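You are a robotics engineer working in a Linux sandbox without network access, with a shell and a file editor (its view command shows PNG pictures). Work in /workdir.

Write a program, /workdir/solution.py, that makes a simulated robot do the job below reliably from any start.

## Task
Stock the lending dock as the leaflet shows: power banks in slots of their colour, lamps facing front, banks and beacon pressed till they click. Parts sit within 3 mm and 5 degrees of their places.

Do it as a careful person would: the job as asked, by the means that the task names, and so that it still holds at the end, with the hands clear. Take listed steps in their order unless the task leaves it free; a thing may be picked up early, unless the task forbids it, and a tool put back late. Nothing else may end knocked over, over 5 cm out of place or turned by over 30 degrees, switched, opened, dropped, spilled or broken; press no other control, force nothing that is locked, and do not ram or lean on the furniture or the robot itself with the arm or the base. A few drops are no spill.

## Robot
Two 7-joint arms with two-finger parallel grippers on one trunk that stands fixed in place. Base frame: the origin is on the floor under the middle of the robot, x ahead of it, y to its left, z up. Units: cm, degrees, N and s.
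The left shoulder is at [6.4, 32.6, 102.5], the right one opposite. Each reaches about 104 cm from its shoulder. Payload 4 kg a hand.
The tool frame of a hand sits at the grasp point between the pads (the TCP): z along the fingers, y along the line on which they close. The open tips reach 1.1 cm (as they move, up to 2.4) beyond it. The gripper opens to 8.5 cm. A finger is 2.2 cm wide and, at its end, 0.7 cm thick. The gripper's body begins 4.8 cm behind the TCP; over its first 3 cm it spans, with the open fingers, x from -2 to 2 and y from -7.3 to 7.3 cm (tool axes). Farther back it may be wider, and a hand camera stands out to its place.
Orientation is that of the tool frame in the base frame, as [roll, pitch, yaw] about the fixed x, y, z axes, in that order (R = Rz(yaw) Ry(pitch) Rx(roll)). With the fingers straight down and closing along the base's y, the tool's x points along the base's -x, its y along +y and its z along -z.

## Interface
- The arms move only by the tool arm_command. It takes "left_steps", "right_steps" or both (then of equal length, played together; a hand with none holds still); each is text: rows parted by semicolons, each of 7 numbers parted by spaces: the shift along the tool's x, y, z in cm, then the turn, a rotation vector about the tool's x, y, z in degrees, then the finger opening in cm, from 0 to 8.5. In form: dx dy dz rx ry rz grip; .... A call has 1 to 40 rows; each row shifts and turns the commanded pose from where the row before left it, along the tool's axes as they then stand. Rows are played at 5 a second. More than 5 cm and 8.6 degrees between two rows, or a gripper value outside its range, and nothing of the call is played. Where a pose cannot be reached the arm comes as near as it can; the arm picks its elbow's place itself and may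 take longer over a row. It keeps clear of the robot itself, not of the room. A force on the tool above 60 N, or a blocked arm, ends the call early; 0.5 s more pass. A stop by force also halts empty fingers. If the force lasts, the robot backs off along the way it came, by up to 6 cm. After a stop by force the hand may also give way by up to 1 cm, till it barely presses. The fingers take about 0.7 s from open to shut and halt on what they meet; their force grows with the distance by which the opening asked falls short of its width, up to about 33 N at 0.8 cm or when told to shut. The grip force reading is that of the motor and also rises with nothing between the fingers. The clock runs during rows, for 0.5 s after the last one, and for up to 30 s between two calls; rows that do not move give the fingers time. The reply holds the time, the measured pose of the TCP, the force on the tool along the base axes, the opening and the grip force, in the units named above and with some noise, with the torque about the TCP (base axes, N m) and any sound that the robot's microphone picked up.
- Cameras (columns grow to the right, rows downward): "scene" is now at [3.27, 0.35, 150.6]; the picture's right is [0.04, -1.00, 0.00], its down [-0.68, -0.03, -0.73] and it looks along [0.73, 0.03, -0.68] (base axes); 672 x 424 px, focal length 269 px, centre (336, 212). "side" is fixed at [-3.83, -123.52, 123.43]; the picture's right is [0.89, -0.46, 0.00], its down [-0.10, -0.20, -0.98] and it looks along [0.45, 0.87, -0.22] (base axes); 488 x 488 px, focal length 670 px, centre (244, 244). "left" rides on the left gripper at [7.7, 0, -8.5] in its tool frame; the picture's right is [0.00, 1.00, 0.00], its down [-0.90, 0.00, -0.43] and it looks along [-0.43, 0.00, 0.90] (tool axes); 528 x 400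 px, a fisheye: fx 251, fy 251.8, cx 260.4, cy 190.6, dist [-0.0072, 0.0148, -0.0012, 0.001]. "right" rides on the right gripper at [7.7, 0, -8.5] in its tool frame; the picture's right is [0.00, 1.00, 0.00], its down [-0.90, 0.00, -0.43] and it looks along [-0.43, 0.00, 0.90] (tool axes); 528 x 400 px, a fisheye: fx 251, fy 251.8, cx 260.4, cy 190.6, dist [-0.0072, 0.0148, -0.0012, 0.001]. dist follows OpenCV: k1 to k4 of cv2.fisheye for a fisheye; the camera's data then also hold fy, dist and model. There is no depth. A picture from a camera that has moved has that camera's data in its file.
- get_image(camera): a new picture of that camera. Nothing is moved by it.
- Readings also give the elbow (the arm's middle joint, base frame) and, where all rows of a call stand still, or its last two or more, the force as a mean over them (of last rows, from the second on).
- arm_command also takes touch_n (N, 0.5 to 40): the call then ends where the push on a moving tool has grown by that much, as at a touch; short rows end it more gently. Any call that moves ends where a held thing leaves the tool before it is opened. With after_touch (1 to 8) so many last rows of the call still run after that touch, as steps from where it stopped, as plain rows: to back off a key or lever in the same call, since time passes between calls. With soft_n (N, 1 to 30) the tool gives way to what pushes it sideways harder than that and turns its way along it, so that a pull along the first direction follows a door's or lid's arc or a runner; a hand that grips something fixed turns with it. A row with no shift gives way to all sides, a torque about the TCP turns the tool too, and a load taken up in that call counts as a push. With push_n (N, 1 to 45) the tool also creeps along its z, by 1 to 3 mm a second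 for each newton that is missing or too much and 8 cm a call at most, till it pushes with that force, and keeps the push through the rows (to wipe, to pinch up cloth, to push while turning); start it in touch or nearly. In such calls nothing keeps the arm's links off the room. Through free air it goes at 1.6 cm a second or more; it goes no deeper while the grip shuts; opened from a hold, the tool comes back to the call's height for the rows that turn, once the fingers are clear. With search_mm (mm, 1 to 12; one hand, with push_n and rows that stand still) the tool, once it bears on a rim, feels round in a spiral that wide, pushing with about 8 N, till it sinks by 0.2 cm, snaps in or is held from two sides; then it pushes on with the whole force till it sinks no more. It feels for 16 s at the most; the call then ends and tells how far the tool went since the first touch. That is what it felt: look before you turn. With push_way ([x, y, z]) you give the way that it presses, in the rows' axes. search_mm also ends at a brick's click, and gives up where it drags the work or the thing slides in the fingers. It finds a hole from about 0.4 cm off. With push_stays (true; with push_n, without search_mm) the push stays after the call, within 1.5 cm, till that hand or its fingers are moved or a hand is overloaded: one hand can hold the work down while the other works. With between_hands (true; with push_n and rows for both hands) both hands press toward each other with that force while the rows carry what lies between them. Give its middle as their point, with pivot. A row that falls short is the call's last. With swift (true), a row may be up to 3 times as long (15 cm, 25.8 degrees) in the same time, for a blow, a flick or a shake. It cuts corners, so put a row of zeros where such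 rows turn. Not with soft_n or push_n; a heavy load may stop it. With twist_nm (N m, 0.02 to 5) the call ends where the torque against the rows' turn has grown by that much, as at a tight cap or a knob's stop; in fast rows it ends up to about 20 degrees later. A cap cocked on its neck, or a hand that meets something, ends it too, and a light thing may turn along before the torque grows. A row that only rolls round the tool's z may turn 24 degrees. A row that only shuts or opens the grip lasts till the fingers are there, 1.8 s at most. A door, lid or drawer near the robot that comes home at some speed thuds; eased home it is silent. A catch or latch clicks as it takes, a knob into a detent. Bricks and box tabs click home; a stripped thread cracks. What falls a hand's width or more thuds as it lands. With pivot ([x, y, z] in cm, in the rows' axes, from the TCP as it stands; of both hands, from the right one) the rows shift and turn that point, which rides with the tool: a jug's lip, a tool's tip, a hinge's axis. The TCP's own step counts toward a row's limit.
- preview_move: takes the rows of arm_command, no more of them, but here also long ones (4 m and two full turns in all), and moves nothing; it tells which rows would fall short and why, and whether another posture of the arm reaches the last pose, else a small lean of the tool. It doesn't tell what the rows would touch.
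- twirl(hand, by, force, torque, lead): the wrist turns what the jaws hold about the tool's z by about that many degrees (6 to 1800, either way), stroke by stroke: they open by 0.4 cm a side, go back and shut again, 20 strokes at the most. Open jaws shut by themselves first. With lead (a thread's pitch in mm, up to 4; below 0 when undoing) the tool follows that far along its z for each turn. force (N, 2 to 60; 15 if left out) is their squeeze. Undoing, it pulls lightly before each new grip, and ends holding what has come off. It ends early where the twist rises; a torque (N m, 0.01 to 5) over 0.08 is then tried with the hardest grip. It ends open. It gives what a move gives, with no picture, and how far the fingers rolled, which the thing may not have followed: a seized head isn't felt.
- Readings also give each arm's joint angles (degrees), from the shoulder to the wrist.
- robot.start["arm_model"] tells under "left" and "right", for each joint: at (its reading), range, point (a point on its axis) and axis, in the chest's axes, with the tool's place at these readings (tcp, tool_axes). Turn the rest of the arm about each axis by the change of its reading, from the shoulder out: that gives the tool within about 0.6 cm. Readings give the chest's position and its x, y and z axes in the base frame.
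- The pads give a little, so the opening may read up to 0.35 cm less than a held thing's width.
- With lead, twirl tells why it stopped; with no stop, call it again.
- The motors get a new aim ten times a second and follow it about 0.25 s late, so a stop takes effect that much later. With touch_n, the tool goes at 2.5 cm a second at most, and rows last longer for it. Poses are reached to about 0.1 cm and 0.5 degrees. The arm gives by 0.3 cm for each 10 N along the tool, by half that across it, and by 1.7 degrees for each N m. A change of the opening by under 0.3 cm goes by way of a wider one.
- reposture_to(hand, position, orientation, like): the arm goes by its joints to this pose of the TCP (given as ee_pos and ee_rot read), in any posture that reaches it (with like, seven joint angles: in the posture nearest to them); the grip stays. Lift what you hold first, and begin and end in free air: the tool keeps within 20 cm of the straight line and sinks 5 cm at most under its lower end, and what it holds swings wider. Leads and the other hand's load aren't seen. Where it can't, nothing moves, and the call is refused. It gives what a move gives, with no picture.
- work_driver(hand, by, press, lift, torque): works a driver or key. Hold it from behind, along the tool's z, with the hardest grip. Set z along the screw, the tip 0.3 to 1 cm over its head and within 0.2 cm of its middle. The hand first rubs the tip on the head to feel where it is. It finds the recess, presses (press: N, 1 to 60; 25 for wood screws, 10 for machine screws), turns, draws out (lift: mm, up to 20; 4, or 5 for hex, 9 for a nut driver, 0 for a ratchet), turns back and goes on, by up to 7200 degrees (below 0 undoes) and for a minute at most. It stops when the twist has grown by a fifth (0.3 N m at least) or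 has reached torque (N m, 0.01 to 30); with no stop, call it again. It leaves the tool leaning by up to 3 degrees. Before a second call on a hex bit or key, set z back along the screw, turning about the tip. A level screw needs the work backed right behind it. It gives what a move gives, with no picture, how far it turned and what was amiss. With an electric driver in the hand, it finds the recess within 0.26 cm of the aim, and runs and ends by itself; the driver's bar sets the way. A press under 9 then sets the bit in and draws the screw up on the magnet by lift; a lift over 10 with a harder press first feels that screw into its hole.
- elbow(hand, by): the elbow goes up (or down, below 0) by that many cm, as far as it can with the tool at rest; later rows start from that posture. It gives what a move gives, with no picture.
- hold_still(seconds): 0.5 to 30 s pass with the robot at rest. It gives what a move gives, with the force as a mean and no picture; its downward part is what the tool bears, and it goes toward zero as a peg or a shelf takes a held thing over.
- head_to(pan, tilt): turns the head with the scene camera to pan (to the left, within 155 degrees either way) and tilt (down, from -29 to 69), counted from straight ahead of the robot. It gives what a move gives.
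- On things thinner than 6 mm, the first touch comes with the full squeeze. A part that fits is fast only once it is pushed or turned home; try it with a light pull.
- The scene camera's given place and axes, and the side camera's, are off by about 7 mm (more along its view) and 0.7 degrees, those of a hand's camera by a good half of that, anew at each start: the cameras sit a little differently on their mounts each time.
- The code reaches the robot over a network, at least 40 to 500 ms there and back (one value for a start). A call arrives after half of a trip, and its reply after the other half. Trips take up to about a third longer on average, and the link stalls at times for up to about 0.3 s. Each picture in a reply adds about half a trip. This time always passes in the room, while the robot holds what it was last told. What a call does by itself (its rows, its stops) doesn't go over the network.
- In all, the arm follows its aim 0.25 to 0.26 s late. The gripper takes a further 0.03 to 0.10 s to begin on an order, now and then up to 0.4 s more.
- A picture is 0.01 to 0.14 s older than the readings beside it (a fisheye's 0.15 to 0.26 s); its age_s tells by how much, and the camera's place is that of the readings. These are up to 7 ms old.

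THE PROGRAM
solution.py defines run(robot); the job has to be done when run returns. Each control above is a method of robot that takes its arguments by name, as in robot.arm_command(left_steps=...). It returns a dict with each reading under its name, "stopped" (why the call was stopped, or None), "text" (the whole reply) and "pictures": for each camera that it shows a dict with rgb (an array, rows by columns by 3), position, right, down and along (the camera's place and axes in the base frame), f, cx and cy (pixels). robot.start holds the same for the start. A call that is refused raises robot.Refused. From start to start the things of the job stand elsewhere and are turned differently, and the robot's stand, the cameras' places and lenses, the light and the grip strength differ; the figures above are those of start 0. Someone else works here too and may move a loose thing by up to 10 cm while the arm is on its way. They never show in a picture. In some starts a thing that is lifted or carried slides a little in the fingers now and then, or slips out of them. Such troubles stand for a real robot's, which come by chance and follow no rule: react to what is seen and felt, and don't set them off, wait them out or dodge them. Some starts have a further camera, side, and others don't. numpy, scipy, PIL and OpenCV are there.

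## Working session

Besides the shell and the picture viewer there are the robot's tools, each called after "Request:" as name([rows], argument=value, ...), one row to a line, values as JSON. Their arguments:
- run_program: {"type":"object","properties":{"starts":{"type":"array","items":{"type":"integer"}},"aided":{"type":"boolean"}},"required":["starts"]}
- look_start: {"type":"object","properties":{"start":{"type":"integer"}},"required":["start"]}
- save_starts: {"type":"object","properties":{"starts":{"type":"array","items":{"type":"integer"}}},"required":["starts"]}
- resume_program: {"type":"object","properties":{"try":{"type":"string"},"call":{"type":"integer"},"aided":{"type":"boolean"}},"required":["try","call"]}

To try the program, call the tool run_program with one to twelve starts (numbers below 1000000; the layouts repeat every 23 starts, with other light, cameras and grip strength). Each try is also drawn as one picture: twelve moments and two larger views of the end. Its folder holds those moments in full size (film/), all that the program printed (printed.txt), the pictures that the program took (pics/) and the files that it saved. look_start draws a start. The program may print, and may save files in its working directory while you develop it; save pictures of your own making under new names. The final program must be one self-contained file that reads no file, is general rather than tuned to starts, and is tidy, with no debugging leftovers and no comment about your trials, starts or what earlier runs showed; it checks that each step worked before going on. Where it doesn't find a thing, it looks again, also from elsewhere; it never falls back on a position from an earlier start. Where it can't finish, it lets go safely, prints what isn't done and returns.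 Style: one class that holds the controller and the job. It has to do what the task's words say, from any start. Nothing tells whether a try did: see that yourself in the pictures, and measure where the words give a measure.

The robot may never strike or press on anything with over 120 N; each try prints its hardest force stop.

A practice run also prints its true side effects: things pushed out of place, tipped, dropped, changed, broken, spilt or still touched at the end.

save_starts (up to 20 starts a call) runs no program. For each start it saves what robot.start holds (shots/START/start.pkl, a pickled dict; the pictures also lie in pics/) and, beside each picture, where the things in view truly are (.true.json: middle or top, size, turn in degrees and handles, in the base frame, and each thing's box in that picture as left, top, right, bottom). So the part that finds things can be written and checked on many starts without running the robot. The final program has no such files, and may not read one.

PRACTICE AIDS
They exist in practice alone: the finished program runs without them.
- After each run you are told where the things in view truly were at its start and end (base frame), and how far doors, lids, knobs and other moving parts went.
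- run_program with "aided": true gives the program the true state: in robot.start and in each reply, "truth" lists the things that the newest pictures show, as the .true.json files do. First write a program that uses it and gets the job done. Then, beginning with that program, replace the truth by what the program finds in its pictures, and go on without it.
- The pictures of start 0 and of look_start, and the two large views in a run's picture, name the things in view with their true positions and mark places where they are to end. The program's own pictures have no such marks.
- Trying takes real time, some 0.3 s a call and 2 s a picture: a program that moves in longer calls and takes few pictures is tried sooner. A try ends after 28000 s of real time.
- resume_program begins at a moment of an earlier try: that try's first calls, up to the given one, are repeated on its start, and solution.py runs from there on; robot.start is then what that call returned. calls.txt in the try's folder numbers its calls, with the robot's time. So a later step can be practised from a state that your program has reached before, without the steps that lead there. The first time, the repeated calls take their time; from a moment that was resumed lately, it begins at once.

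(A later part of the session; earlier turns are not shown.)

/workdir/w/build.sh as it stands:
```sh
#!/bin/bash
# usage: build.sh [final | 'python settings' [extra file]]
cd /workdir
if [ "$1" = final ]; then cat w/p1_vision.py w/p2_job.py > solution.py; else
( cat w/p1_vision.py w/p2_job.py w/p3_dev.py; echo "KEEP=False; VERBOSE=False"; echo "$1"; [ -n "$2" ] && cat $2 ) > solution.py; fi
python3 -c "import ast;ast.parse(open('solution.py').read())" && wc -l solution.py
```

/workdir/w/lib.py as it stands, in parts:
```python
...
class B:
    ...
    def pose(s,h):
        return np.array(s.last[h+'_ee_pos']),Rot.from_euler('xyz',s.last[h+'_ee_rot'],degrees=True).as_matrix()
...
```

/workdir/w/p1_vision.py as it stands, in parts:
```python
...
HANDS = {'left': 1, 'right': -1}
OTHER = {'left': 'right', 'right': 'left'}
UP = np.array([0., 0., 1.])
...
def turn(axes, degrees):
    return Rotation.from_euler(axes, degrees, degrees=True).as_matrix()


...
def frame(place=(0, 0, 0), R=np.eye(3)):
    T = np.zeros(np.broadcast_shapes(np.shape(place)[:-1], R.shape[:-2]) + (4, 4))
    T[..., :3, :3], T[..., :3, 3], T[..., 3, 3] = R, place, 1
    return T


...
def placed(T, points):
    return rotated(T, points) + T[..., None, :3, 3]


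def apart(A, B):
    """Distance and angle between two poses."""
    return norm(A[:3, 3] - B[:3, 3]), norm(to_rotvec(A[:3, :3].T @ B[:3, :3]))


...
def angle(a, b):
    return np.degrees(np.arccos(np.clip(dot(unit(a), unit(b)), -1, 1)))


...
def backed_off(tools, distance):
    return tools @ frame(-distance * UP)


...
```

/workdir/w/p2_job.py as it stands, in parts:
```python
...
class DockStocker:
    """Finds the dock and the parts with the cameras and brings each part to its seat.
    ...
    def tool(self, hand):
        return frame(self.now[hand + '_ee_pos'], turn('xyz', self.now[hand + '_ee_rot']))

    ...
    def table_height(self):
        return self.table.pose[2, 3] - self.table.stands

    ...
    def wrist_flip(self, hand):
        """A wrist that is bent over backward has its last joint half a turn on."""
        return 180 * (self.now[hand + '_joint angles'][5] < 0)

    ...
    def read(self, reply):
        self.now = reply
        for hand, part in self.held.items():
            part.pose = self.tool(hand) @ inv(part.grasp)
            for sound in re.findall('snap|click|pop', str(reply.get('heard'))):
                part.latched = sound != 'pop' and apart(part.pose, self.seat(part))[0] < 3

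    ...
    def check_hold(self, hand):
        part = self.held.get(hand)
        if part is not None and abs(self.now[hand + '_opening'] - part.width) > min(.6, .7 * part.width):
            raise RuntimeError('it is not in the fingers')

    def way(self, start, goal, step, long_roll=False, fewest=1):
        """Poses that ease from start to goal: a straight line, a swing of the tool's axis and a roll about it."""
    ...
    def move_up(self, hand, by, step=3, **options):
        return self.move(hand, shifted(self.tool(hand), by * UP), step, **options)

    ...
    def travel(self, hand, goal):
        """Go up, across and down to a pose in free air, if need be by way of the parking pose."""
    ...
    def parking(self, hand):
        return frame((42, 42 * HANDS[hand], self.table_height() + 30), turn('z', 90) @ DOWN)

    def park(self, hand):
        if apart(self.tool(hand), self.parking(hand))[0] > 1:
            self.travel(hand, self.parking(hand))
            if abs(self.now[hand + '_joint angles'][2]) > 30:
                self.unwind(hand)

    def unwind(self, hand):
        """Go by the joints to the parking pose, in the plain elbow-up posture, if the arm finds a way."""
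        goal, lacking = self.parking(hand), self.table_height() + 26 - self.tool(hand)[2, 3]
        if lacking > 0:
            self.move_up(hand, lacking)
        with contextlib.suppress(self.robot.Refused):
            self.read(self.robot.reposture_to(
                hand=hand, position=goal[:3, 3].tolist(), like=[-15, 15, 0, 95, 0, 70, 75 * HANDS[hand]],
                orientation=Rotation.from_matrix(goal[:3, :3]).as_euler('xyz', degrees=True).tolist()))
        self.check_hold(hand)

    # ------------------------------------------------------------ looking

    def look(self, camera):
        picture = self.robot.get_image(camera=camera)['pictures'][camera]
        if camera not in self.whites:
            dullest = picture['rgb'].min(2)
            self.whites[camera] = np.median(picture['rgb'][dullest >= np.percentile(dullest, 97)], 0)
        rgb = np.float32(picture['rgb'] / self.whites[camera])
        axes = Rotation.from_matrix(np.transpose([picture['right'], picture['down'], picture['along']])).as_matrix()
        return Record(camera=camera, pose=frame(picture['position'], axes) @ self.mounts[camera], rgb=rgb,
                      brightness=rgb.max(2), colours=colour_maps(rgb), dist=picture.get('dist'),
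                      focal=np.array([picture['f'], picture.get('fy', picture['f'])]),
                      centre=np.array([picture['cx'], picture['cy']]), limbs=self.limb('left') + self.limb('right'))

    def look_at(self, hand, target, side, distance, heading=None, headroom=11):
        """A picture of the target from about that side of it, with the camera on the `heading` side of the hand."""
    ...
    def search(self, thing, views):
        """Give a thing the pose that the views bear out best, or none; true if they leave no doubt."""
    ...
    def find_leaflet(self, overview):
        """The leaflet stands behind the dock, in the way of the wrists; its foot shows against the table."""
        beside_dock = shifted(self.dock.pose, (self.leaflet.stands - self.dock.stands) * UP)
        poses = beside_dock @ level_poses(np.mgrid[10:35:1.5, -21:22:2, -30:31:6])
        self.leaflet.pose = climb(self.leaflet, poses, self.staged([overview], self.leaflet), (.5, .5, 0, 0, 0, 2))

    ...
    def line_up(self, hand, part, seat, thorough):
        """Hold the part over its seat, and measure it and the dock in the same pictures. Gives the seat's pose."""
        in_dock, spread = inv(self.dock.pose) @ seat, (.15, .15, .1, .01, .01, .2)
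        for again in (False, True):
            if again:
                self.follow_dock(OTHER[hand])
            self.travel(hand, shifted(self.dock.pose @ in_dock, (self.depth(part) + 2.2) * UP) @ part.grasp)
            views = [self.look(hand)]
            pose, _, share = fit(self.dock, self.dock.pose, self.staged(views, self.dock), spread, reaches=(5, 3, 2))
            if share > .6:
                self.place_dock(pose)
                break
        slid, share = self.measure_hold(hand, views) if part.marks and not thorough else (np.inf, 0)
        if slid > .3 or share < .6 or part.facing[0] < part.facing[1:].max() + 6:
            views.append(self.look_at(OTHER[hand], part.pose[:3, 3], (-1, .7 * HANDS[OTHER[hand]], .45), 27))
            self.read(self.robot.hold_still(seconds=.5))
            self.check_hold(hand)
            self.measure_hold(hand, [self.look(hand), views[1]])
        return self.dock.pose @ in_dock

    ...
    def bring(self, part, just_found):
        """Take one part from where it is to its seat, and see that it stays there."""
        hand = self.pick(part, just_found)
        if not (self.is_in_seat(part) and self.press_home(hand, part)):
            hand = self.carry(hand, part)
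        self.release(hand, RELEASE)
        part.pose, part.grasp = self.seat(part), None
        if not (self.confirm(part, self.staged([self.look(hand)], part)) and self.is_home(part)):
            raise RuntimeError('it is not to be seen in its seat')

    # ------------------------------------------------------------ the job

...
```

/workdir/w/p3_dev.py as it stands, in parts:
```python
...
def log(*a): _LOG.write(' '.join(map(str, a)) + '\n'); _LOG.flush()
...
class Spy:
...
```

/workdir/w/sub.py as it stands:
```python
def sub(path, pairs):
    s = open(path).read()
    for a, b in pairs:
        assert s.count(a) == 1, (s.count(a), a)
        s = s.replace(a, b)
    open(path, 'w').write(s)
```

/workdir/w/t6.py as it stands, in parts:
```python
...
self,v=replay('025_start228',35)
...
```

Request:
run_program(starts=[215,218,251,207], aided=true)

```text
start 215: the program ran to its end; ended at 214 s after 85 calls; force stops 0; side effects: none; picture: runs/027_start215/film.png
truly, at the start (base frame, cm): dock sign middle [62.2, 32.1, 80.3], turned -57.0 degrees; red power bank middle [56.8, -25.1, 80.2], turned -74.0 degrees; teal power bank middle [57.2, 28.9, 80.2], turned -57.0 degrees; yellow power bank middle [47.6, 22.7, 80.2], turned 123.0 degrees; yellow power bank middle [62.2, -23.6, 80.2], turned -74.0 degrees; red power bank middle [52.4, 25.8, 80.2], turned -57.0 degrees; teal power bank middle [51.3, -26.6, 80.2], turned 106.0 degrees; ready beacon middle [45.5, -28.2, 78.5], turned -74.0 degrees; lending dock middle [55.5, 0.0, 77.5], turned -90.0 degrees; returns rack middle [54.0, -25.9, 75.6], turned -74.0 degrees; returns rack middle [54.8, 27.3, 75.6], turned -57.0 degrees
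truly, at the end (base frame, cm): dock sign middle [62.2, 32.1, 80.3], turned -57.0 degrees; red power bank middle [56.8, -25.1, 80.2], turned -74.0 degrees; teal power bank middle [57.2, 28.9, 80.2], turned -57.0 degrees; yellow power bank middle [47.6, 22.7, 80.2], turned 123.0 degrees; yellow power bank middle [62.2, -23.6, 80.2], turned -74.0 degrees; red power bank middle [52.4, 25.8, 80.2], turned -57.0 degrees; teal power bank middle [51.3, -26.6, 80.2], turned 106.0 degrees; ready beacon middle [61.3, -9.5, 82.3], turned -90.0 degrees; returns rack middle [54.8, 27.3, 75.6], turned -57.0 degrees; returns rack middle [54.0, -25.9, 75.6], turned -74.0 degrees

start 218: the program ran to its end; ended at 201 s after 89 calls; force stops 0; side effects: none; picture: runs/027_start218/film.png
truly, at the start (base frame, cm): dock sign middle [65.3, 14.5, 80.3], turned -90.0 degrees; red power bank middle [60.6, -33.3, 80.2], turned -92.0 degrees; teal power bank middle [59.4, 14.5, 80.2], turned -90.0 degrees; yellow power bank middle [48.0, 14.6, 80.2], turned 90.0 degrees; yellow power bank middle [66.1, -33.5, 80.2], turned -92.0 degrees; red power bank middle [53.7, 14.6, 80.2], turned -90.0 degrees; teal power bank middle [54.9, -33.1, 80.2], turned 88.0 degrees; ready beacon middle [48.9, -32.8, 78.5], turned -92.0 degrees; returns rack middle [56.5, 14.5, 75.6], turned -90.0 degrees; lending dock middle [55.5, -10.0, 77.5], turned -90.0 degrees; returns rack middle [57.7, -33.2, 75.6], turned -92.0 degrees
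truly, at the end (base frame, cm): dock sign middle [65.3, 14.5, 80.3], turned -90.0 degrees; red power bank middle [60.6, -33.3, 80.2], turned -92.0 degrees; teal power bank middle [59.4, 14.5, 80.2], turned -90.0 degrees; yellow power bank middle [48.0, 14.6, 80.2], turned 90.0 degrees; yellow power bank middle [66.1, -33.5, 80.2], turned -92.0 degrees; red power bank middle [53.7, 14.6, 80.2], turned -90.0 degrees; teal power bank middle [54.9, -33.1, 80.2], turned 88.0 degrees; ready beacon middle [61.3, -19.5, 82.3], turned -90.0 degrees; returns rack middle [57.7, -33.2, 75.6], turned -92.0 degrees; returns rack middle [56.5, 14.5, 75.6], turned -90.0 degrees; lending dock middle [55.5, -10.0, 77.5], turned -90.0 degrees

start 251: the program crashed; ended at 205 s after 86 calls; force stops 0; side effects: none; picture: runs/027_start251/film.png
truly, at the start (base frame, cm): dock sign middle [71.5, 20.2, 80.3], turned -63.0 degrees; red power bank middle [71.5, -35.7, 80.2], turned -60.0 degrees; teal power bank middle [66.3, 17.5, 80.2], turned -63.0 degrees; yellow power bank middle [56.1, 12.3, 80.2], turned 117.0 degrees; yellow power bank middle [76.3, -32.9, 80.2], turned -60.0 degrees; red power bank middle [61.2, 14.9, 80.2], turned -63.0 degrees; teal power bank middle [66.6, -38.6, 80.2], turned 120.0 degrees; ready beacon middle [61.4, -41.6, 78.5], turned -60.0 degrees; returns rack middle [69.0, -37.2, 75.6], turned -60.0 degrees; lending dock middle [70.5, -10.0, 77.5], turned -90.0 degrees
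truly, at the end (base frame, cm): dock sign middle [71.5, 20.2, 80.3], turned -63.0 degrees; red power bank middle [71.5, -35.7, 80.2], turned -60.0 degrees; teal power bank middle [66.3, 17.5, 80.2], turned -63.0 degrees; yellow power bank middle [56.1, 12.3, 80.2], turned 117.0 degrees; yellow power bank middle [76.3, -32.9, 80.2], turned -60.0 degrees; red power bank middle [61.2, 14.9, 80.2], turned -63.0 degrees; teal power bank middle [66.6, -38.6, 80.2], turned 120.0 degrees; ready beacon middle [76.3, -19.5, 82.3], turned -90.0 degrees; lending dock middle [70.5, -10.0, 77.5], turned -90.0 degrees; returns rack middle [69.0, -37.2, 75.6], turned -60.0 degrees; leaflet middle [106.1, -13.9, 87.3], turned -84.0 degrees; returns rack middle [63.7, 16.1, 75.6], turned -63.0 degrees
Traceback (most recent call last):
  File "solution.py", line 1376, in run
    try: job.run()
         ~~~~~~~^^
  File "solution.py", line 1404, in _run
    self.free_hands()
    ~~~~~~~~~~~~~~~^^
  File "solution.py", line 1239, in free_hands
    self.park(hand)
    ~~~~~~~~~^^^^^^
  File "solution.py", line 739, in park
    self.travel(hand, self.parking(hand))
    ~~~~~~~~~~~^^^^^^^^^^^^^^^^^^^^^^^^^^
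  File "solution.py", line 1346, in g
    t = time.process_time(); r = f(self, *a, **k); m = after(self, r, *a)
                                 ~^^^^^^^^^^^^^^^
  File "solution.py", line 730, in travel
    raise RuntimeError(f'the {hand} hand was stopped on its way')
RuntimeError: the left hand was stopped on its way

start 207: the program ran to its end; ended at 220 s after 89 calls; force stops 0; side effects: none; picture: runs/027_start207/film.png
truly, at the start (base frame, cm): dock sign middle [72.3, 32.5, 80.3], turned -97.0 degrees; red power bank middle [72.2, -20.8, 80.2], turned -83.0 degrees; teal power bank middle [66.5, 33.2, 80.2], turned -97.0 degrees; yellow power bank middle [55.1, 34.6, 80.2], turned 83.0 degrees; yellow power bank middle [77.8, -20.1, 80.2], turned -83.0 degrees; red power bank middle [60.8, 33.9, 80.2], turned -97.0 degrees; teal power bank middle [66.5, -21.5, 80.2], turned 97.0 degrees; ready beacon middle [60.6, -22.2, 78.5], turned -83.0 degrees; returns rack middle [63.6, 33.6, 75.6], turned -97.0 degrees; returns rack middle [69.3, -21.1, 75.6], turned -83.0 degrees; lending dock middle [65.5, 5.0, 77.5], turned -90.0 degrees
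truly, at the end (base frame, cm): dock sign middle [72.3, 32.5, 80.3], turned -97.0 degrees; red power bank middle [72.2, -20.8, 80.2], turned -83.0 degrees; teal power bank middle [66.5, 33.2, 80.2], turned -97.0 degrees; yellow power bank middle [55.1, 34.6, 80.2], turned 83.0 degrees; yellow power bank middle [77.8, -20.1, 80.2], turned -83.0 degrees; red power bank middle [60.8, 33.9, 80.2], turned -97.0 degrees; teal power bank middle [66.5, -21.5, 80.2], turned 97.0 degrees; ready beacon middle [71.3, -4.5, 82.3], turned -91.0 degrees; returns rack middle [63.6, 33.6, 75.6], turned -97.0 degrees; returns rack middle [69.3, -21.1, 75.6], turned -83.0 degrees
```

```bash
cd /workdir; sed -n '/plan_pick.*beacon/,$p' runs/027_start251/log.txt | grep -v "^   pic\|^  File\|^    " | cut -c1-260; echo;  sed -n '/plan_pick.*beacon/,$p' runs/027_start215/log.txt | grep "^B" | cut -c1-200 | awk '{$1="";print}' | uniq -f4 | head -40; tail -5 runs/027_start251/calls.txt
```

```text
  97.0 plan_pick(2.9s) beacon right at [-0.06  0.    1.76] z [ 0.17  0.   -0.98] cam [0.98 0.   0.17] w 2.5
B 52 132.2 arm_command pick [61.4, -41.6, 78.5] -60.0 0 right [179.9, -9.9, 30.2] 4.03
B 53 None get_image pick [61.4, -41.6, 78.5] -60.0 0 right None None
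 132.2 confirm(0.0s) beacon True 0.85 [ 2.  2. -2. -2.] err [-0.02 -0.05 -0.1 ] yaw 0.3 tilt 0.0/0
B 54 133.5 arm_command pick [61.4, -41.6, 78.5] -60.0 0 right [179.9, -9.9, 30.1] 4.03
B 55 136.0 arm_command pick/close_on [61.4, -41.6, 78.5] -60.0 0 right [179.7, -10.3, 30.6] 4.03
B 56 136.8 arm_command pick/close_on/settle [61.4, -41.6, 78.5] -60.0 0 right [179.9, -10.0, 30.6] 4.03
B 57 138.0 arm_command pick/close_on/fingers [61.4, -41.6, 78.5] -60.0 0 right [-180.0, -9.9, 30.6] 2.42
B 58 140.3 arm_command carry [61.3, -41.6, 82.4] -60.0 0 right [179.9, -9.9, 30.6] 2.42
B 60 145.3 arm_command carry/line_up [76.3, -19.4, 89.9] -91.0 0 right [-179.7, -10.1, -0.5] 2.42
B 61 147.6 arm_command carry/line_up [76.2, -19.7, 86.0] -90.0 1 right [179.9, -10.1, 0.1] 2.42
B 62 None get_image carry/line_up [76.1, -19.7, 86.0] -90.0 1 right None None
B 64 153.8 arm_command carry/line_up [76.1, -19.7, 86.0] -90.0 1 left [170.9, -61.2, -13.5] 8.52
B 65 154.6 arm_command carry/line_up [76.1, -19.7, 86.0] -90.0 1 left [170.9, -61.2, -13.6] 8.52
B 66 None get_image carry/line_up [76.1, -19.7, 86.0] -90.0 1 right None None
B 67 155.9 hold_still carry/line_up [76.1, -19.7, 86.0] -90.0 1 right [179.8, -10.0, 0.1] 2.42
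B 68 None get_image carry/line_up [76.1, -19.7, 86.0] -90.0 1 right None None
 155.9 measure_hold(0.2s) 2 views slid 0.10 share 0.83 G [0.03 0.03 1.74] [ 2.  2. -2. -2.] err [-0.03 -0.   -0.04] yaw 0.1 tilt 0.2/1
 155.9 line_up(1.2s) dock [70.47 -9.94 77.51  0.    0.    0.03]
B 69 157.7 arm_command carry/insert [76.4, -19.4, 84.2] -90.0 1 right [-179.7, -10.0, 0.1] 2.42
B 70 158.7 arm_command carry/insert/settle [76.4, -19.4, 84.1] -90.0 1 right [-179.7, -10.0, 0.1] 2.42
   ! 71 160.3 right ['stopped in row 5 (right hand): the force on the tool changed by as much as was asked; the '] [76.37, -19.28, 85.45] [0.4, 1.0, 1.0] 2.39
B 71 160.3 arm_command carry/insert [76.4, -19.3, 83.7] -90.0 1 right [-179.7, -10.0, 0.1] 2.39
   ! 72 166.7 right ['the right tool went since the first touch: [-0.23, -0.21, -1.34]', 'heard: snap', 'stopped in row 2 (right hand): it sank and bears again, or is held from two sides; the com'] [76.18, -19.5, 84.13] [0.4, -0.7, -0.3] 2.39
B 72 166.7 arm_command carry/insert [76.3, -19.5, 82.3] -90.0 1 right [179.7, -11.0, 0.1] 2.39
 166.7 insert(0.0s) True click True off [-0.1  -0.1   0.08] F [0.4, -0.7, -0.3]
B 73 167.7 arm_command release/fingers [76.3, -19.5, 82.3] -90.0 0 right [179.7, -11.0, 0.1] 3.06
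B 74 169.5 arm_command release [76.3, -19.5, 82.3] -90.0 0 right [179.7, -11.0, 0.1] 3.06
B 75 None get_image  [76.3, -19.5, 82.3] -90.0 0 right None None
 169.5 confirm(0.0s) beacon True 0.95 [ 2.  2. -2. -2.] err [-0.03 -0.01  0.01] yaw 0.2 tilt 0.0/0
B 76 175.5 hold_still  [76.3, -19.5, 82.3] -90.0 0 right [179.7, -11.0, 0.1] 3.06
B 77 None get_image  [76.3, -19.5, 82.3] -90.0 0 right None None
B 78 181.4 hold_still  [76.3, -19.5, 82.3] -90.0 0 right [179.7, -11.0, 0.1] 3.06
B 79 None get_image  [76.3, -19.5, 82.3] -90.0 0 right None None
B 80 187.3 hold_still  [76.3, -19.5, 82.3] -90.0 0 right [179.7, -11.0, 0.1] 3.06
B 81 None get_image  [76.3, -19.5, 82.3] -90.0 0 right None None
B 82 193.2 hold_still  [76.3, -19.5, 82.3] -90.0 0 right [179.7, -11.0, 0.1] 3.06
B 83 None get_image  [76.3, -19.5, 82.3] -90.0 0 right None None
B 85 202.9 arm_command  [76.3, -19.5, 82.3] -90.0 0 left [-171.3, 3.3, -133.3] 8.52
   ! 86 204.9 left ['left hand out of reach, approached as far as the arm can: row 7 (row 7: joint 6, 7 at its '] [42.65, 39.86, 103.55] [-0.7, 0.6, -0.8] 8.52
B 86 204.9 arm_command  [76.3, -19.5, 82.3] -90.0 0 left [-177.3, -0.2, -102.2] 8.52
Traceback (most recent call last):
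RuntimeError: the left hand was stopped on its way


 51 136.2 arm_command pick [45.5, -28.2, 78.5] -74.0 0 right [180.0, 0.3, 14.9] 4.06
 52 None get_image pick [45.5, -28.2, 78.5] -74.0 0 right None None
 53 138.1 arm_command pick [45.5, -28.2, 78.5] -74.0 0 right [-180.0, 0.0, 14.9] 4.06
 55 142.0 arm_command pick/close_on/fingers [45.5, -28.2, 78.5] -74.0 0 right [179.9, -0.1, 15.4] 2.45
 56 144.5 arm_command carry [45.6, -28.2, 82.5] -74.0 0 right [179.9, -0.1, 15.4] 2.45
 58 149.8 arm_command carry/line_up [61.6, -9.5, 89.7] -90.0 0 right [179.8, 0.2, -0.4] 2.45
 59 152.2 arm_command carry/line_up [61.5, -9.5, 85.8] -90.0 0 right [180.0, 0.0, 0.0] 2.45
 60 None get_image carry/line_up [61.5, -9.5, 85.8] -90.0 0 right None None
 62 159.9 arm_command carry/line_up [61.5, -9.5, 85.9] -90.0 0 left [156.8, 52.3, 132.6] 8.53
 63 161.0 arm_command carry/line_up [61.5, -9.5, 85.9] -90.0 0 left [156.9, 52.3, 132.6] 8.53
 64 None get_image carry/line_up [61.5, -9.5, 85.9] -90.0 0 right None None
 65 163.0 hold_still carry/line_up [61.5, -9.5, 85.9] -90.0 0 right [180.0, 0.0, 0.0] 2.45
 66 None get_image carry/line_up [61.5, -9.5, 85.9] -90.0 0 right None None
 67 165.3 arm_command carry/insert [61.3, -9.5, 84.0] -90.0 0 right [180.0, 0.0, 0.0] 2.45
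 68 167.2 arm_command carry/insert [61.3, -9.5, 82.9] -90.0 0 right [180.0, 0.0, 0.0] 2.45
 69 169.1 arm_command carry/insert/press_home [61.3, -9.5, 82.3] -90.0 0 right [180.0, -0.1, -0.1] 2.45
 70 170.4 arm_command release/fingers [61.3, -9.5, 82.3] -90.0 0 right [180.0, -0.1, -0.1] 3.16
 72 None get_image [61.3, -9.5, 82.3] -90.0 0 right None None
 73 178.9 hold_still [61.3, -9.5, 82.3] -90.0 0 right [180.0, -0.1, -0.1] 3.16
 74 None get_image [61.3, -9.5, 82.3] -90.0 0 right None None
 75 185.4 hold_still [61.3, -9.5, 82.3] -90.0 0 right [180.0, -0.1, -0.1] 3.16
 76 None get_image [61.3, -9.5, 82.3] -90.0 0 right None None
 77 191.9 hold_still [61.3, -9.5, 82.3] -90.0 0 right [180.0, -0.1, -0.1] 3.16
 78 None get_image [61.3, -9.5, 82.3] -90.0 0 right None None
 79 198.4 hold_still [61.3, -9.5, 82.3] -90.0 0 right [180.0, -0.1, -0.1] 3.16
 80 None get_image [61.3, -9.5, 82.3] -90.0 0 right None None
 82 206.0 arm_command [61.3, -9.5, 82.3] -90.0 0 left [-179.9, 0.0, -90.2] 8.53
 84 210.8 arm_command [61.3, -9.5, 82.3] -90.0 0 right [-179.8, 0.3, -90.1] 3.16
 85 213.4 reposture_to [61.3, -9.5, 82.3] -90.0 0 right [179.8, 0.2, -90.0] 3.16
82 193.2 s hold_still
83 193.4 s get_image
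84 194.2 s preview_move
85 202.9 s arm_command
86 204.9 s arm_command
```

View /workdir/runs/027_start251/film.png

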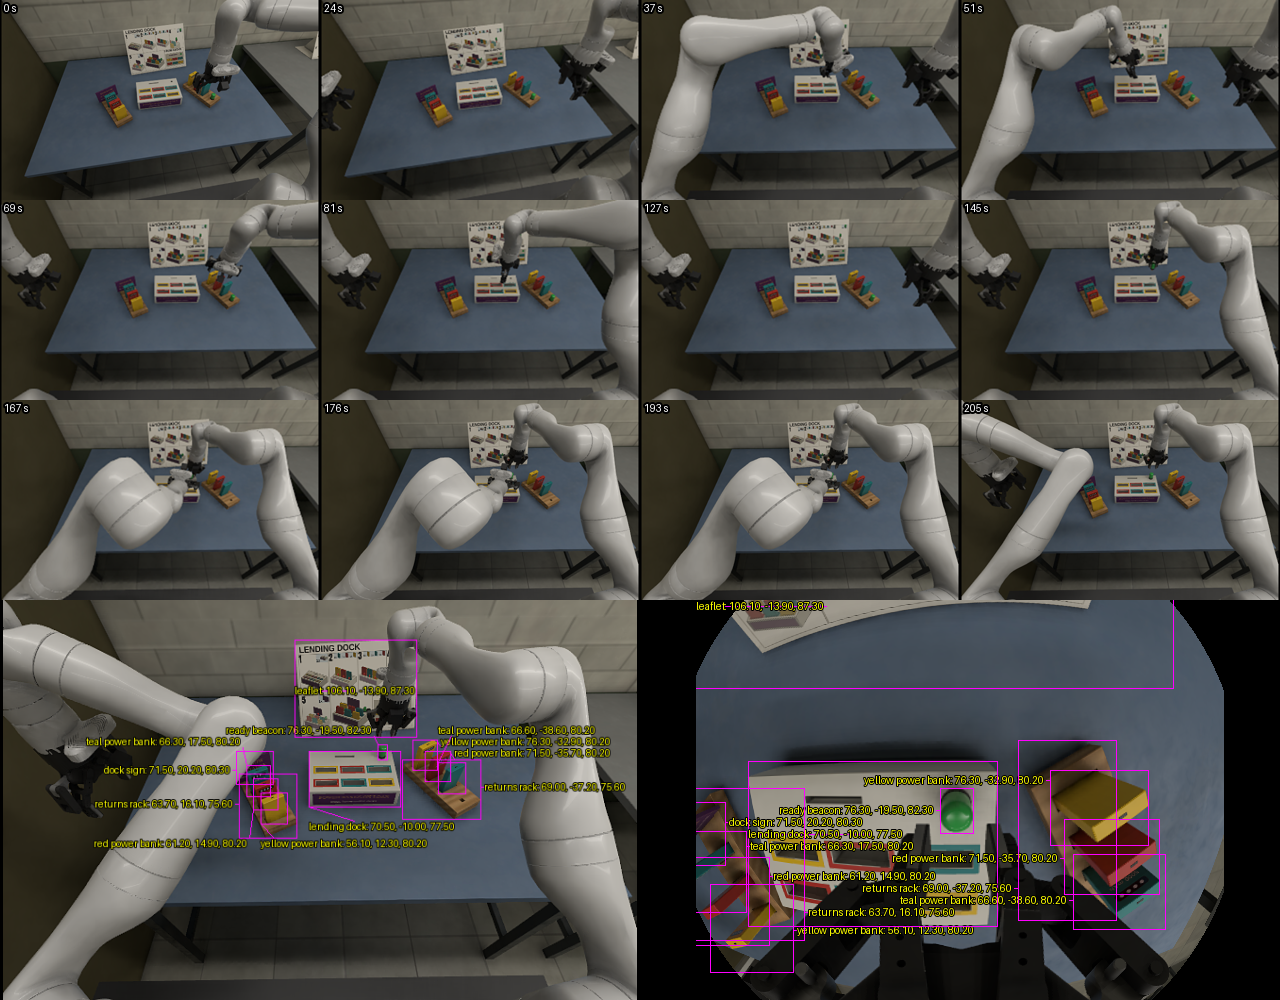

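```bash
cd /workdir; python3 - <<'EOF'
exec(open('w/sub.py').read())
sub('w/p2_job.py', [
("(-1, .7 * HANDS[OTHER[hand]], .45), 27", "(-1, .8 * HANDS[OTHER[hand]], .6), 27"),
('''    def park(self, hand):
        if apart(self.tool(hand), self.parking(hand))[0] > 1:
            self.travel(hand, self.parking(hand))
            if abs(self.now[hand + '_joint angles'][2]) > 30:
                self.unwind(hand)

    def unwind(self, hand):
        """Go by the joints to the parking pose, in the plain elbow-up posture, if the arm finds a way."""
        goal, lacking = self.parking(hand), self.table_height() + 26 - self.tool(hand)[2, 3]
        if lacking > 0:
            self.move_up(hand, lacking)
        with contextlib.suppress(self.robot.Refused):
            self.read(self.robot.reposture_to(
                hand=hand, position=goal[:3, 3].tolist(), like=[-15, 15, 0, 95, 0, 70, 75 * HANDS[hand]],
                orientation=Rotation.from_matrix(goal[:3, :3]).as_euler('xyz', degrees=True).tolist()))
        self.check_hold(hand)
''',
'''    def park(self, hand):
        """Get a hand out of the way. One that points far from downward goes by the joints, lest its wrist flip."""
        if angle(self.tool(hand)[:3, 2], -UP) > 40:
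            self.unwind(hand)
        if apart(self.tool(hand), self.parking(hand))[0] > 1:
            self.travel(hand, self.parking(hand))
            if abs(self.now[hand + '_joint angles'][2]) > 30 or self.wrist_flip(hand):
                self.unwind(hand)

    def reposture(self, hand, goal, bend):
        """Go by the joints to a pose, with the elbow up and the wrist bent so far; false if the arm finds no way."""
        try:
            self.read(self.robot.reposture_to(
                hand=hand, position=goal[:3, 3].tolist(), like=[-15, 15, 0, 95, 0, bend, 75 * HANDS[hand]],
                orientation=Rotation.from_matrix(goal[:3, :3]).as_euler('xyz', degrees=True).tolist()))
        except self.robot.Refused:
            return False
        self.check_hold(hand)
        return True

    def unwind(self, hand):
        """Go by the joints to the parking pose, if need be by way of a straight wrist."""
        goal, lacking = self.parking(hand), self.table_height() + 26 - self.tool(hand)[2, 3]
        wrist = backed_off(goal, self.arms[hand].hand)
        straight = backed_off(frame(wrist[:3, 3], turn('y', -60) @ goal[:3, :3]), -self.arms[hand].hand)
        if lacking > 0:
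            self.move_up(hand, lacking)
        if not self.reposture(hand, goal, 70) and self.reposture(hand, straight, 10):
            self.reposture(hand, goal, 70)
'''),
])
EOF
cat > w/x_park.py <<'EOF'
# harness: flat looks, then parking by the straight way (odd rounds) or by park()
def _run(self):
    for hand in HANDS:
        self.unwind(hand); self.park(hand)
    self.read(self.robot.head_to(pan=0, tilt=50)); ov = self.look('scene'); self.search(self.dock, [ov]); self.find_leaflet(ov)
    self.table.pose[:2, 3] = self.dock.pose[:2, 3]
    self.parts[7].pose = frame(self.dock.pose[:3, 3] + (0, 25, 3))
    self.look = lambda camera: None
    rnd = np.random.default_rng(1)
    J = lambda h: np.round(self.now[h + '_joint angles']).astype(int)
    for k in range(24):
        hand = ('left', 'right')[k // 2 % 2]
        target = placed(self.dock.pose, np.array([(rnd.uniform(-5, 6), rnd.uniform(-9, 9), 9)]))[0]
        try:
            self.look_at(hand, target, (-1, .7 * HANDS[hand], .35), 27); log('K', k, hand, 'look', J(hand), np.round(angle(self.tool(hand)[:3, 2], -UP)))
            if k % 2:
                try: self.travel(hand, self.parking(hand))
                except RuntimeError as e: log('K   fail', e)
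                log('K   straight', J(hand)); self.unwind(hand)
            else: self.park(hand)
            log('K   parked', J(hand), np.round(apart(self.tool(hand), self.parking(hand)), 1), self.now['clock'])
        except RuntimeError as e: log('K   FAIL', e)
DockStocker.run = _run
EOF
w/build.sh "KEEP=False" w/x_park.py
```

```text
1416 solution.py
```

Request:
run_program(starts=[251,229], aided=true)

```text
start 251: the program ran to its end; ended at 457 s after 149 calls; force stops 0; side effects: none; picture: runs/028_start251/film.png
truly, at the start (base frame, cm): dock sign middle [71.5, 20.2, 80.3], turned -63.0 degrees; red power bank middle [71.5, -35.7, 80.2], turned -60.0 degrees; teal power bank middle [66.3, 17.5, 80.2], turned -63.0 degrees; yellow power bank middle [56.1, 12.3, 80.2], turned 117.0 degrees; yellow power bank middle [76.3, -32.9, 80.2], turned -60.0 degrees; red power bank middle [61.2, 14.9, 80.2], turned -63.0 degrees; teal power bank middle [66.6, -38.6, 80.2], turned 120.0 degrees; ready beacon middle [61.4, -41.6, 78.5], turned -60.0 degrees; returns rack middle [69.0, -37.2, 75.6], turned -60.0 degrees; lending dock middle [70.5, -10.0, 77.5], turned -90.0 degrees
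truly, at the end (base frame, cm): dock sign middle [71.5, 20.2, 80.3], turned -63.0 degrees; red power bank middle [71.5, -35.7, 80.2], turned -60.0 degrees; teal power bank middle [66.3, 17.5, 80.2], turned -63.0 degrees; yellow power bank middle [56.1, 12.3, 80.2], turned 117.0 degrees; yellow power bank middle [76.3, -32.9, 80.2], turned -60.0 degrees; red power bank middle [61.2, 14.9, 80.2], turned -63.0 degrees; teal power bank middle [66.6, -38.6, 80.2], turned 120.0 degrees; ready beacon middle [61.4, -41.6, 78.5], turned -60.0 degrees; returns rack middle [69.0, -37.2, 75.6], turned -60.0 degrees; returns rack middle [63.7, 16.1, 75.6], turned -63.0 degrees

start 229: the program ran to its end; ended at 582 s after 166 calls; force stops 0; side effects: none; picture: runs/028_start229/film.png
truly, at the start (base frame, cm): dock sign middle [70.7, 35.6, 80.3], turned -63.0 degrees; red power bank middle [56.6, -25.4, 80.2], turned -127.0 degrees; teal power bank middle [65.5, 33.0, 80.2], turned -63.0 degrees; yellow power bank middle [55.3, 27.9, 80.2], turned 117.0 degrees; yellow power bank middle [61.1, -28.8, 80.2], turned -127.0 degrees; red power bank middle [60.4, 30.4, 80.2], turned -63.0 degrees; teal power bank middle [52.1, -22.0, 80.2], turned 53.0 degrees; ready beacon middle [47.4, -18.3, 78.5], turned -127.0 degrees; returns rack middle [62.9, 31.7, 75.6], turned -63.0 degrees; returns rack middle [54.3, -23.7, 75.6], turned -127.0 degrees; lending dock middle [55.5, 5.0, 77.5], turned -90.0 degrees
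truly, at the end (base frame, cm): dock sign middle [70.7, 35.6, 80.3], turned -63.0 degrees; red power bank middle [56.6, -25.4, 80.2], turned -127.0 degrees; teal power bank middle [65.5, 33.0, 80.2], turned -63.0 degrees; yellow power bank middle [55.3, 27.9, 80.2], turned 117.0 degrees; yellow power bank middle [61.1, -28.8, 80.2], turned -127.0 degrees; red power bank middle [60.4, 30.4, 80.2], turned -63.0 degrees; teal power bank middle [52.1, -22.0, 80.2], turned 53.0 degrees; ready beacon middle [47.4, -18.3, 78.5], turned -127.0 degrees; returns rack middle [54.3, -23.7, 75.6], turned -127.0 degrees; returns rack middle [62.9, 31.7, 75.6], turned -63.0 degrees
```

```bash
cd /workdir; for s in 251 229; do grep "^K\|REFUSED\|NO ROUTE\|   ! " runs/028_start$s/log.txt | sed 's/  */ /g' | cut -c1-110 | awk '/ look /{printf "\n"} {printf "%s |",$0}' | sed 's/K //g' | cut -c1-260; echo; done
```

```text
0 left look [ -10 35 -20 117 -122 32 -78] 61.0 |parked [-33 11 -23 97 4 73 99] [0. 0.2] 51.6 |
1 left look [ -11 32 -22 124 -128 34 -72] 61.0 |straight [-31 11 -20 97 3 74 100] |parked [-31 11 -20 96 3 74 100] [0. 0.4] 77.7 |
2 right look [ -22 27 -20 127 -119 34 -27] 59.0 |parked [-15 10 -1 97 0 74 -76] [0.1 0.2] 90.2 |
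3 right look [ -26 33 -27 116 -114 27 -33] 59.0 |straight [ -4 10 12 98 -2 73 -73] |parked [-16 10 -2 97 0 73 -76] [0.1 0.2] 100.9 |
4 left look [ 50 37 0 104 127 27 40] 59.0 |parked [-33 11 -23 96 5 74 99] [0. 0.2] 116.7 |
5 left look [ 72 40 50 114 25 -26 133] 60.0 |straight [-30 11 -19 96 3 74 100] |parked [-30 11 -19 96 3 74 100] [0.1 0.2] 130.6 |
6 right look [ -7 26 -16 127 -134 33 -23] 59.0 |parked [-14 9 1 97 0 73 -76] [0. 0.2] 144.3 |
7 right look [ -19 26 -17 127 -120 35 -28] 59.0 |straight [ -3 9 14 98 -3 73 -72] |parked [-15 10 0 97 0 73 -75] [0. 0.5] 155.2 |
8 left look [ 94 49 72 121 37 -30 107] 60.0 |parked [-31 10 -20 97 4 73 100] [0.1 0.4] 171.1 |
9 left look [ 94 51 71 116 40 -27 101] 60.0 |straight [-29 10 -18 96 4 74 100] |parked [-32 11 -22 96 4 74 100] [0.1 0.1] 186.9 |
10 right look [ -29 33 -26 117 -107 29 -36] 58.0 |parked [-19 10 -5 97 1 73 -77] [0. 0.2] 198.6 |
11 right look [ 31 27 -14 120 123 34 88] 56.0 |straight [-14 9 0 97 0 73 -76] |parked [-14 10 0 97 0 73 -76] [0. 0.2] 227.8 |
12 left look [ -1 39 -13 98 -94 30 -109] 58.0 |parked [-34 11 -24 96 5 74 99] [0. 0.3] 253.4 |
13 left look [ 86 49 65 112 39 -26 106] 60.0 |straight [-36 11 -26 96 5 73 99] |parked [-33 11 -23 97 4 73 100] [0. 0.3] 268.3 |
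14 right look [ 33 25 -16 125 121 38 86] 56.0 |parked [-16 10 -2 97 0 73 -76] [0.1 0.2] 293.5 |
15 right look [ -39 32 -32 120 -103 30 -36] 59.0 |straight [-16 10 -2 97 0 73 -76] |parked [-16 10 -2 97 0 73 -76] [0.1 0.1] 303.1 |
16 left look [ -5 36 -21 114 -127 29 -77] 61.0 |parked [-34 11 -24 96 5 74 99] [0. 0.] 327.7 |
17 left look [ -7 35 -15 107 -97 32 -101] 58.0 |straight [-31 10 -20 97 4 74 100] |parked [-31 11 -20 97 4 73 100] [0.1 0.2] 353.4 |
18 right look [ -21 26 -15 126 -107 39 -67] 58.0 |parked [-16 10 -2 97 0 73 -76] [0. 0.5] 365.9 |
19 right look [ -43 33 -36 121 -103 28 -34] 59.0 |straight [-16 10 -2 97 0 73 -76] |parked [-16 10 -2 97 0 73 -76] [0.1 0.3] 375.4 |
20 left look [ -5 36 -15 106 -99 31 -101] 58.0 |parked [-33 11 -23 96 4 73 99] [0. 0.2] 400.6 |
21 left look [ 85 49 64 110 40 -25 106] 59.0 |straight [-36 12 -27 96 5 73 99] |parked [-36 11 -27 96 5 74 99] [0. 0.1] 415.0 |
22 right look [ -21 33 -24 116 -116 27 -32] 59.0 |parked [-15 10 -1 97 0 73 -76] [0. 0.2] 427.5 |
23 right look [ 31 24 -6 124 135 30 78] 56.0 |straight [-18 10 -4 97 0 73 -76] |parked [-18 10 -4 97 1 73 -76] [0.1 0.4] 457.3 |


0 left look [ -24 21 -1 125 -76 54 -102] 54.0 |parked [-32 11 -21 96 4 74 100] [0. 0.2] 44.4 |
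1 left look [ -22 13 -4 126 -67 49 -116] 47.0 |straight [-30 10 -19 97 3 73 101] |parked [-30 10 -19 97 3 73 101] [0. 0.2] 70.9 |
2 right look [-15 30 -15 125 -92 47 -90] 60.0 |parked [-16 10 -2 97 0 73 -76] [0.1 0.2] 83.7 |
3 right look [ 31 22 -28 126 111 40 71] 53.0 |straight [-19 10 -5 97 1 73 -76] |parked [-18 10 -5 97 1 74 -76] [0.1 0.2] 114.1 |
4 left look [ -9 31 -6 116 -83 51 -114] 58.0 |parked [-35 11 -24 96 4 74 99] [0. 0.2] 141.1 |
5 left look [ -16 22 -9 124 -86 43 -103] 54.0 |straight [-30 11 -19 96 4 74 100] |parked [-30 10 -19 97 4 73 100] [0. 0.1] 167.6 |
6 right look [ 31 21 -36 115 84 38 100] 46.0 |parked [-14 10 1 97 0 73 -76] [0. 0.2] 194.5 |
7 right look [-14 29 -15 125 -93 47 -90] 60.0 |straight [-15 10 0 97 0 73 -76] |parked [-15 9 0 97 0 73 -76] [0.1 0.2] 206.6 |
8 left look [ -17 28 -2 122 -77 59 -108] 58.0 |parked [-35 11 -25 96 5 74 99] [0.1 0.2] 233.0 |
9 left look [ -15 28 -6 122 -80 55 -110] 58.0 |straight [-30 10 -19 97 3 73 100] |parked [-30 11 -19 97 4 73 100] [0.1 0. ] 259.8 |
10 right look [-15 29 -15 122 -94 42 -98] 58.0 |parked [-17 10 -3 97 0 73 -76] [0. 0.1] 272.6 |
11 right look [102 37 72 131 38 -31 102] 56.0 |straight [ 11 10 30 98 -5 73 -70] |parked [-16 10 -2 97 0 74 -76] [0. 0.2] 305.0 |
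12 left look [-22 26 -8 125 -91 48 -91] 58.0 |parked [-35 11 -25 97 5 73 99] [0. 0.2] 330.6 |
13 left look [-13 20 -15 128 -96 37 -99] 54.0 |straight [-33 11 -22 96 4 74 100] |parked [-32 11 -22 97 4 73 99] [0. 0.2] 357.1 |
14 right look [ 30 27 -45 102 71 49 136] 40.0 |parked [-14 10 0 97 0 73 -76] [0. 0.3] 384.3 |
15 right look [-17 26 -12 126 -91 47 -96] 58.0 |straight [-15 10 -1 97 0 73 -76] |parked [-15 10 -1 97 0 73 -76] [0. 0.2] 396.7 |
16 left look [ -21 22 -5 124 -80 49 -103] 54.0 |parked [-33 11 -23 96 4 74 100] [0.1 0.3] 422.5 |
17 left look [-28 24 -6 129 -86 53 -89] 58.0 |straight [-30 10 -19 97 3 73 101] |parked [-30 10 -19 97 3 73 101] [0.1 0.4] 451.0 |
18 right look [ 24 16 -40 116 67 37 138] 40.0 |parked [-14 9 0 97 0 73 -76] [0. 0.3] 479.4 |
19 right look [-18 26 -10 127 -89 49 -96] 58.0 |straight [-15 10 -1 97 0 73 -76] |parked [-15 10 -1 97 0 73 -76] [0.1 0.1] 492.0 |
20 left look [-25 24 -5 129 -88 52 -89] 58.0 |parked [-34 11 -24 96 5 74 99] [0. 0.3] 518.6 |
21 left look [-12 21 -14 127 -96 37 -99] 54.0 |straight [-29 10 -18 96 4 74 100] |parked [-32 11 -21 96 4 74 100] [0.1 0.1] 545.0 |
22 right look [ 36 23 -24 124 109 40 72] 54.0 |parked [-14 10 0 97 0 74 -75] [0. 0.2] 569.6 |
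23 right look [ -5 28 -22 126 -114 33 -87] 58.0 |straight [-14 10 1 97 0 73 -75] |parked [-14 10 1 97 0 73 -76] [0.1 0.1] 582.1 |
```

```bash
cd /workdir; python3 - <<'EOF'
exec(open('w/sub.py').read())
sub('w/p2_job.py', [
("""            raise RuntimeError('it is not to be seen in its seat')
""", """            raise RuntimeError('it is not to be seen in its seat')
        self.park(OTHER[hand])
"""),
])
EOF
cat > w/x_flip.py <<'EOF'
# harness: flip the wrist on purpose, then unwind
def _run(self):
    for hand in HANDS:
        self.unwind(hand); self.park(hand)
    J = lambda h: np.round(self.now[h + '_joint angles']).astype(int)
    def go(hand, goal, like):
        try: self.read(self.robot.reposture_to(hand=hand, position=goal[:3, 3].tolist(), like=like, orientation=Rotation.from_matrix(goal[:3, :3]).as_euler('xyz', degrees=True).tolist()))
        except self.robot.Refused: pass
        log('K go', J(hand))
    for hand in HANDS:
        s = HANDS[hand]
        for like in ([42, 46, 110, 98, 136, -98, -22 * s], [-15, 15, 0, 95, 170, -70, -100 * s], [-15, 15, 0, 95, -170, -70, -100 * s], [-60, 46, -100, 98, -136, -98, -140 * s]):
            goal = self.parking(hand); wrist = backed_off(goal, self.arms[hand].hand)
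            straight = backed_off(frame(wrist[:3, 3], turn('y', -60) @ goal[:3, :3]), -self.arms[hand].hand)
            go(hand, straight, [*like[:5], -20, like[6]]); go(hand, goal, like)
            self.unwind(hand); log('K   unwound', J(hand), np.round(apart(self.tool(hand), self.parking(hand)), 1), self.now['clock'])
DockStocker.run = _run
EOF
w/build.sh "KEEP=False" w/x_flip.py
```

```text
1411 solution.py
```

Request:
run_program(starts=[251], aided=true)

```text
start 251: the program ran to its end; ended at 229 s after 30 calls; force stops 0; side effects: none; picture: runs/029_start251/film.png
truly, at the start (base frame, cm): dock sign middle [71.5, 20.2, 80.3], turned -63.0 degrees; red power bank middle [71.5, -35.7, 80.2], turned -60.0 degrees; teal power bank middle [66.3, 17.5, 80.2], turned -63.0 degrees; yellow power bank middle [56.1, 12.3, 80.2], turned 117.0 degrees; yellow power bank middle [76.3, -32.9, 80.2], turned -60.0 degrees; red power bank middle [61.2, 14.9, 80.2], turned -63.0 degrees; teal power bank middle [66.6, -38.6, 80.2], turned 120.0 degrees; ready beacon middle [61.4, -41.6, 78.5], turned -60.0 degrees; returns rack middle [69.0, -37.2, 75.6], turned -60.0 degrees; lending dock middle [70.5, -10.0, 77.5], turned -90.0 degrees
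truly, at the end (base frame, cm): dock sign middle [71.5, 20.2, 80.3], turned -63.0 degrees; red power bank middle [71.5, -35.7, 80.2], turned -60.0 degrees; teal power bank middle [66.3, 17.5, 80.2], turned -63.0 degrees; yellow power bank middle [56.1, 12.3, 80.2], turned 117.0 degrees; yellow power bank middle [76.3, -32.9, 80.2], turned -60.0 degrees; red power bank middle [61.2, 14.9, 80.2], turned -63.0 degrees; teal power bank middle [66.6, -38.6, 80.2], turned 120.0 degrees; ready beacon middle [61.4, -41.6, 78.5], turned -60.0 degrees; returns rack middle [69.0, -37.2, 75.6], turned -60.0 degrees; returns rack middle [63.7, 16.1, 75.6], turned -63.0 degrees
```

```bash
cd /workdir; grep "^K\|REFUSED\|NO ROUTE\|   ! " runs/029_start251/log.txt | sed 's/  */ /g' | cut -c1-150
```

```text
K go [ 44 21 79 98 102 -41 -18]
K go [ 43 45 108 99 138 -96 -24]
K unwound [-31 11 -20 96 4 74 100] [0. 0.2] 48.9
K go [-33 11 -22 96 153 -16 -54]
K go [ 10 10 28 98 175 -73 -70]
K unwound [-32 11 -21 97 4 73 100] [0. 0.3] 76.1
K go [ -54 15 -51 96 -171 -15 -86]
K go [ -36 11 -26 96 -175 -74 -81]
K unwound [-34 11 -24 96 5 74 99] [0.1 0.3] 105.1
K go [ -68 30 -82 96 -114 -27 -133]
K go [ -66 46 -102 96 -135 -94 -126]
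K unwound [-33 11 -22 96 4 73 100] [0.1 0.2] 135.5
K go [111 -17 113 99 22 15 -97]
 REFUSED reposture_to it found no way there; nothing moved
K go [111 -17 113 99 22 15 -97]
K unwound [-16 10 -2 97 0 73 -76] [0. 0.2] 148.5
K go [-31 10 -20 97 150 -16 128]
K go [ 9 10 28 98 175 -74 110]
 REFUSED reposture_to it found no way there; nothing moved
K unwound [-16 10 -3 97 0 73 -76] [0.1 0.2] 177.7
K go [ -55 16 -53 96 -167 -14 90]
K go [ -36 11 -26 96 -175 -74 99]
K unwound [-15 10 -1 97 0 73 -75] [0. 0.4] 204.1
K go [ -58 17 -57 96 -159 -15 83]
K go [ -61 19 -62 96 -163 -76 86]
 REFUSED reposture_to it found no way there; nothing moved
K unwound [-18 10 -5 97 1 73 -77] [0. 0.4] 229.2
```

```bash
cd /workdir; cat > w/x_beacon.py <<'EOF'
# harness: the whole job, with the beacon's true turn whenever it changes
_get = Spy.__getattr__
_last = [None]
def _ga(s, name):
    f = _get(s, name)
    def call(**kw):
        r = f(**kw)
        if name != 'preview_move':
            t = [t for t in r.get('truth', []) if 'beacon' in t['name']]
            who = [fr.name for fr in traceback.extract_stack() if fr.name in ('close_on', 'insert', 'press_home', 'release', 'carry', 'line_up', 'pick', 'settle', 'fingers', 'park')]
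            h = 'left' if 'left_steps' in kw else 'right'
            if t and (t[0]['centre'], t[0]['yaw']) != _last[0]:
                _last[0] = t[0]['centre'], t[0]['yaw']
                log('B', s.calls, r.get('clock'), name, '/'.join(who), t[0]['centre'], t[0]['yaw'], t[0]['tilt'], h, r.get(h + '_ee_rot'), r.get(h + '_opening'))
        return r
    return call
Spy.__getattr__ = _ga
EOF
w/build.sh "KEEP=False" w/x_beacon.py
```

```text
1411 solution.py
```

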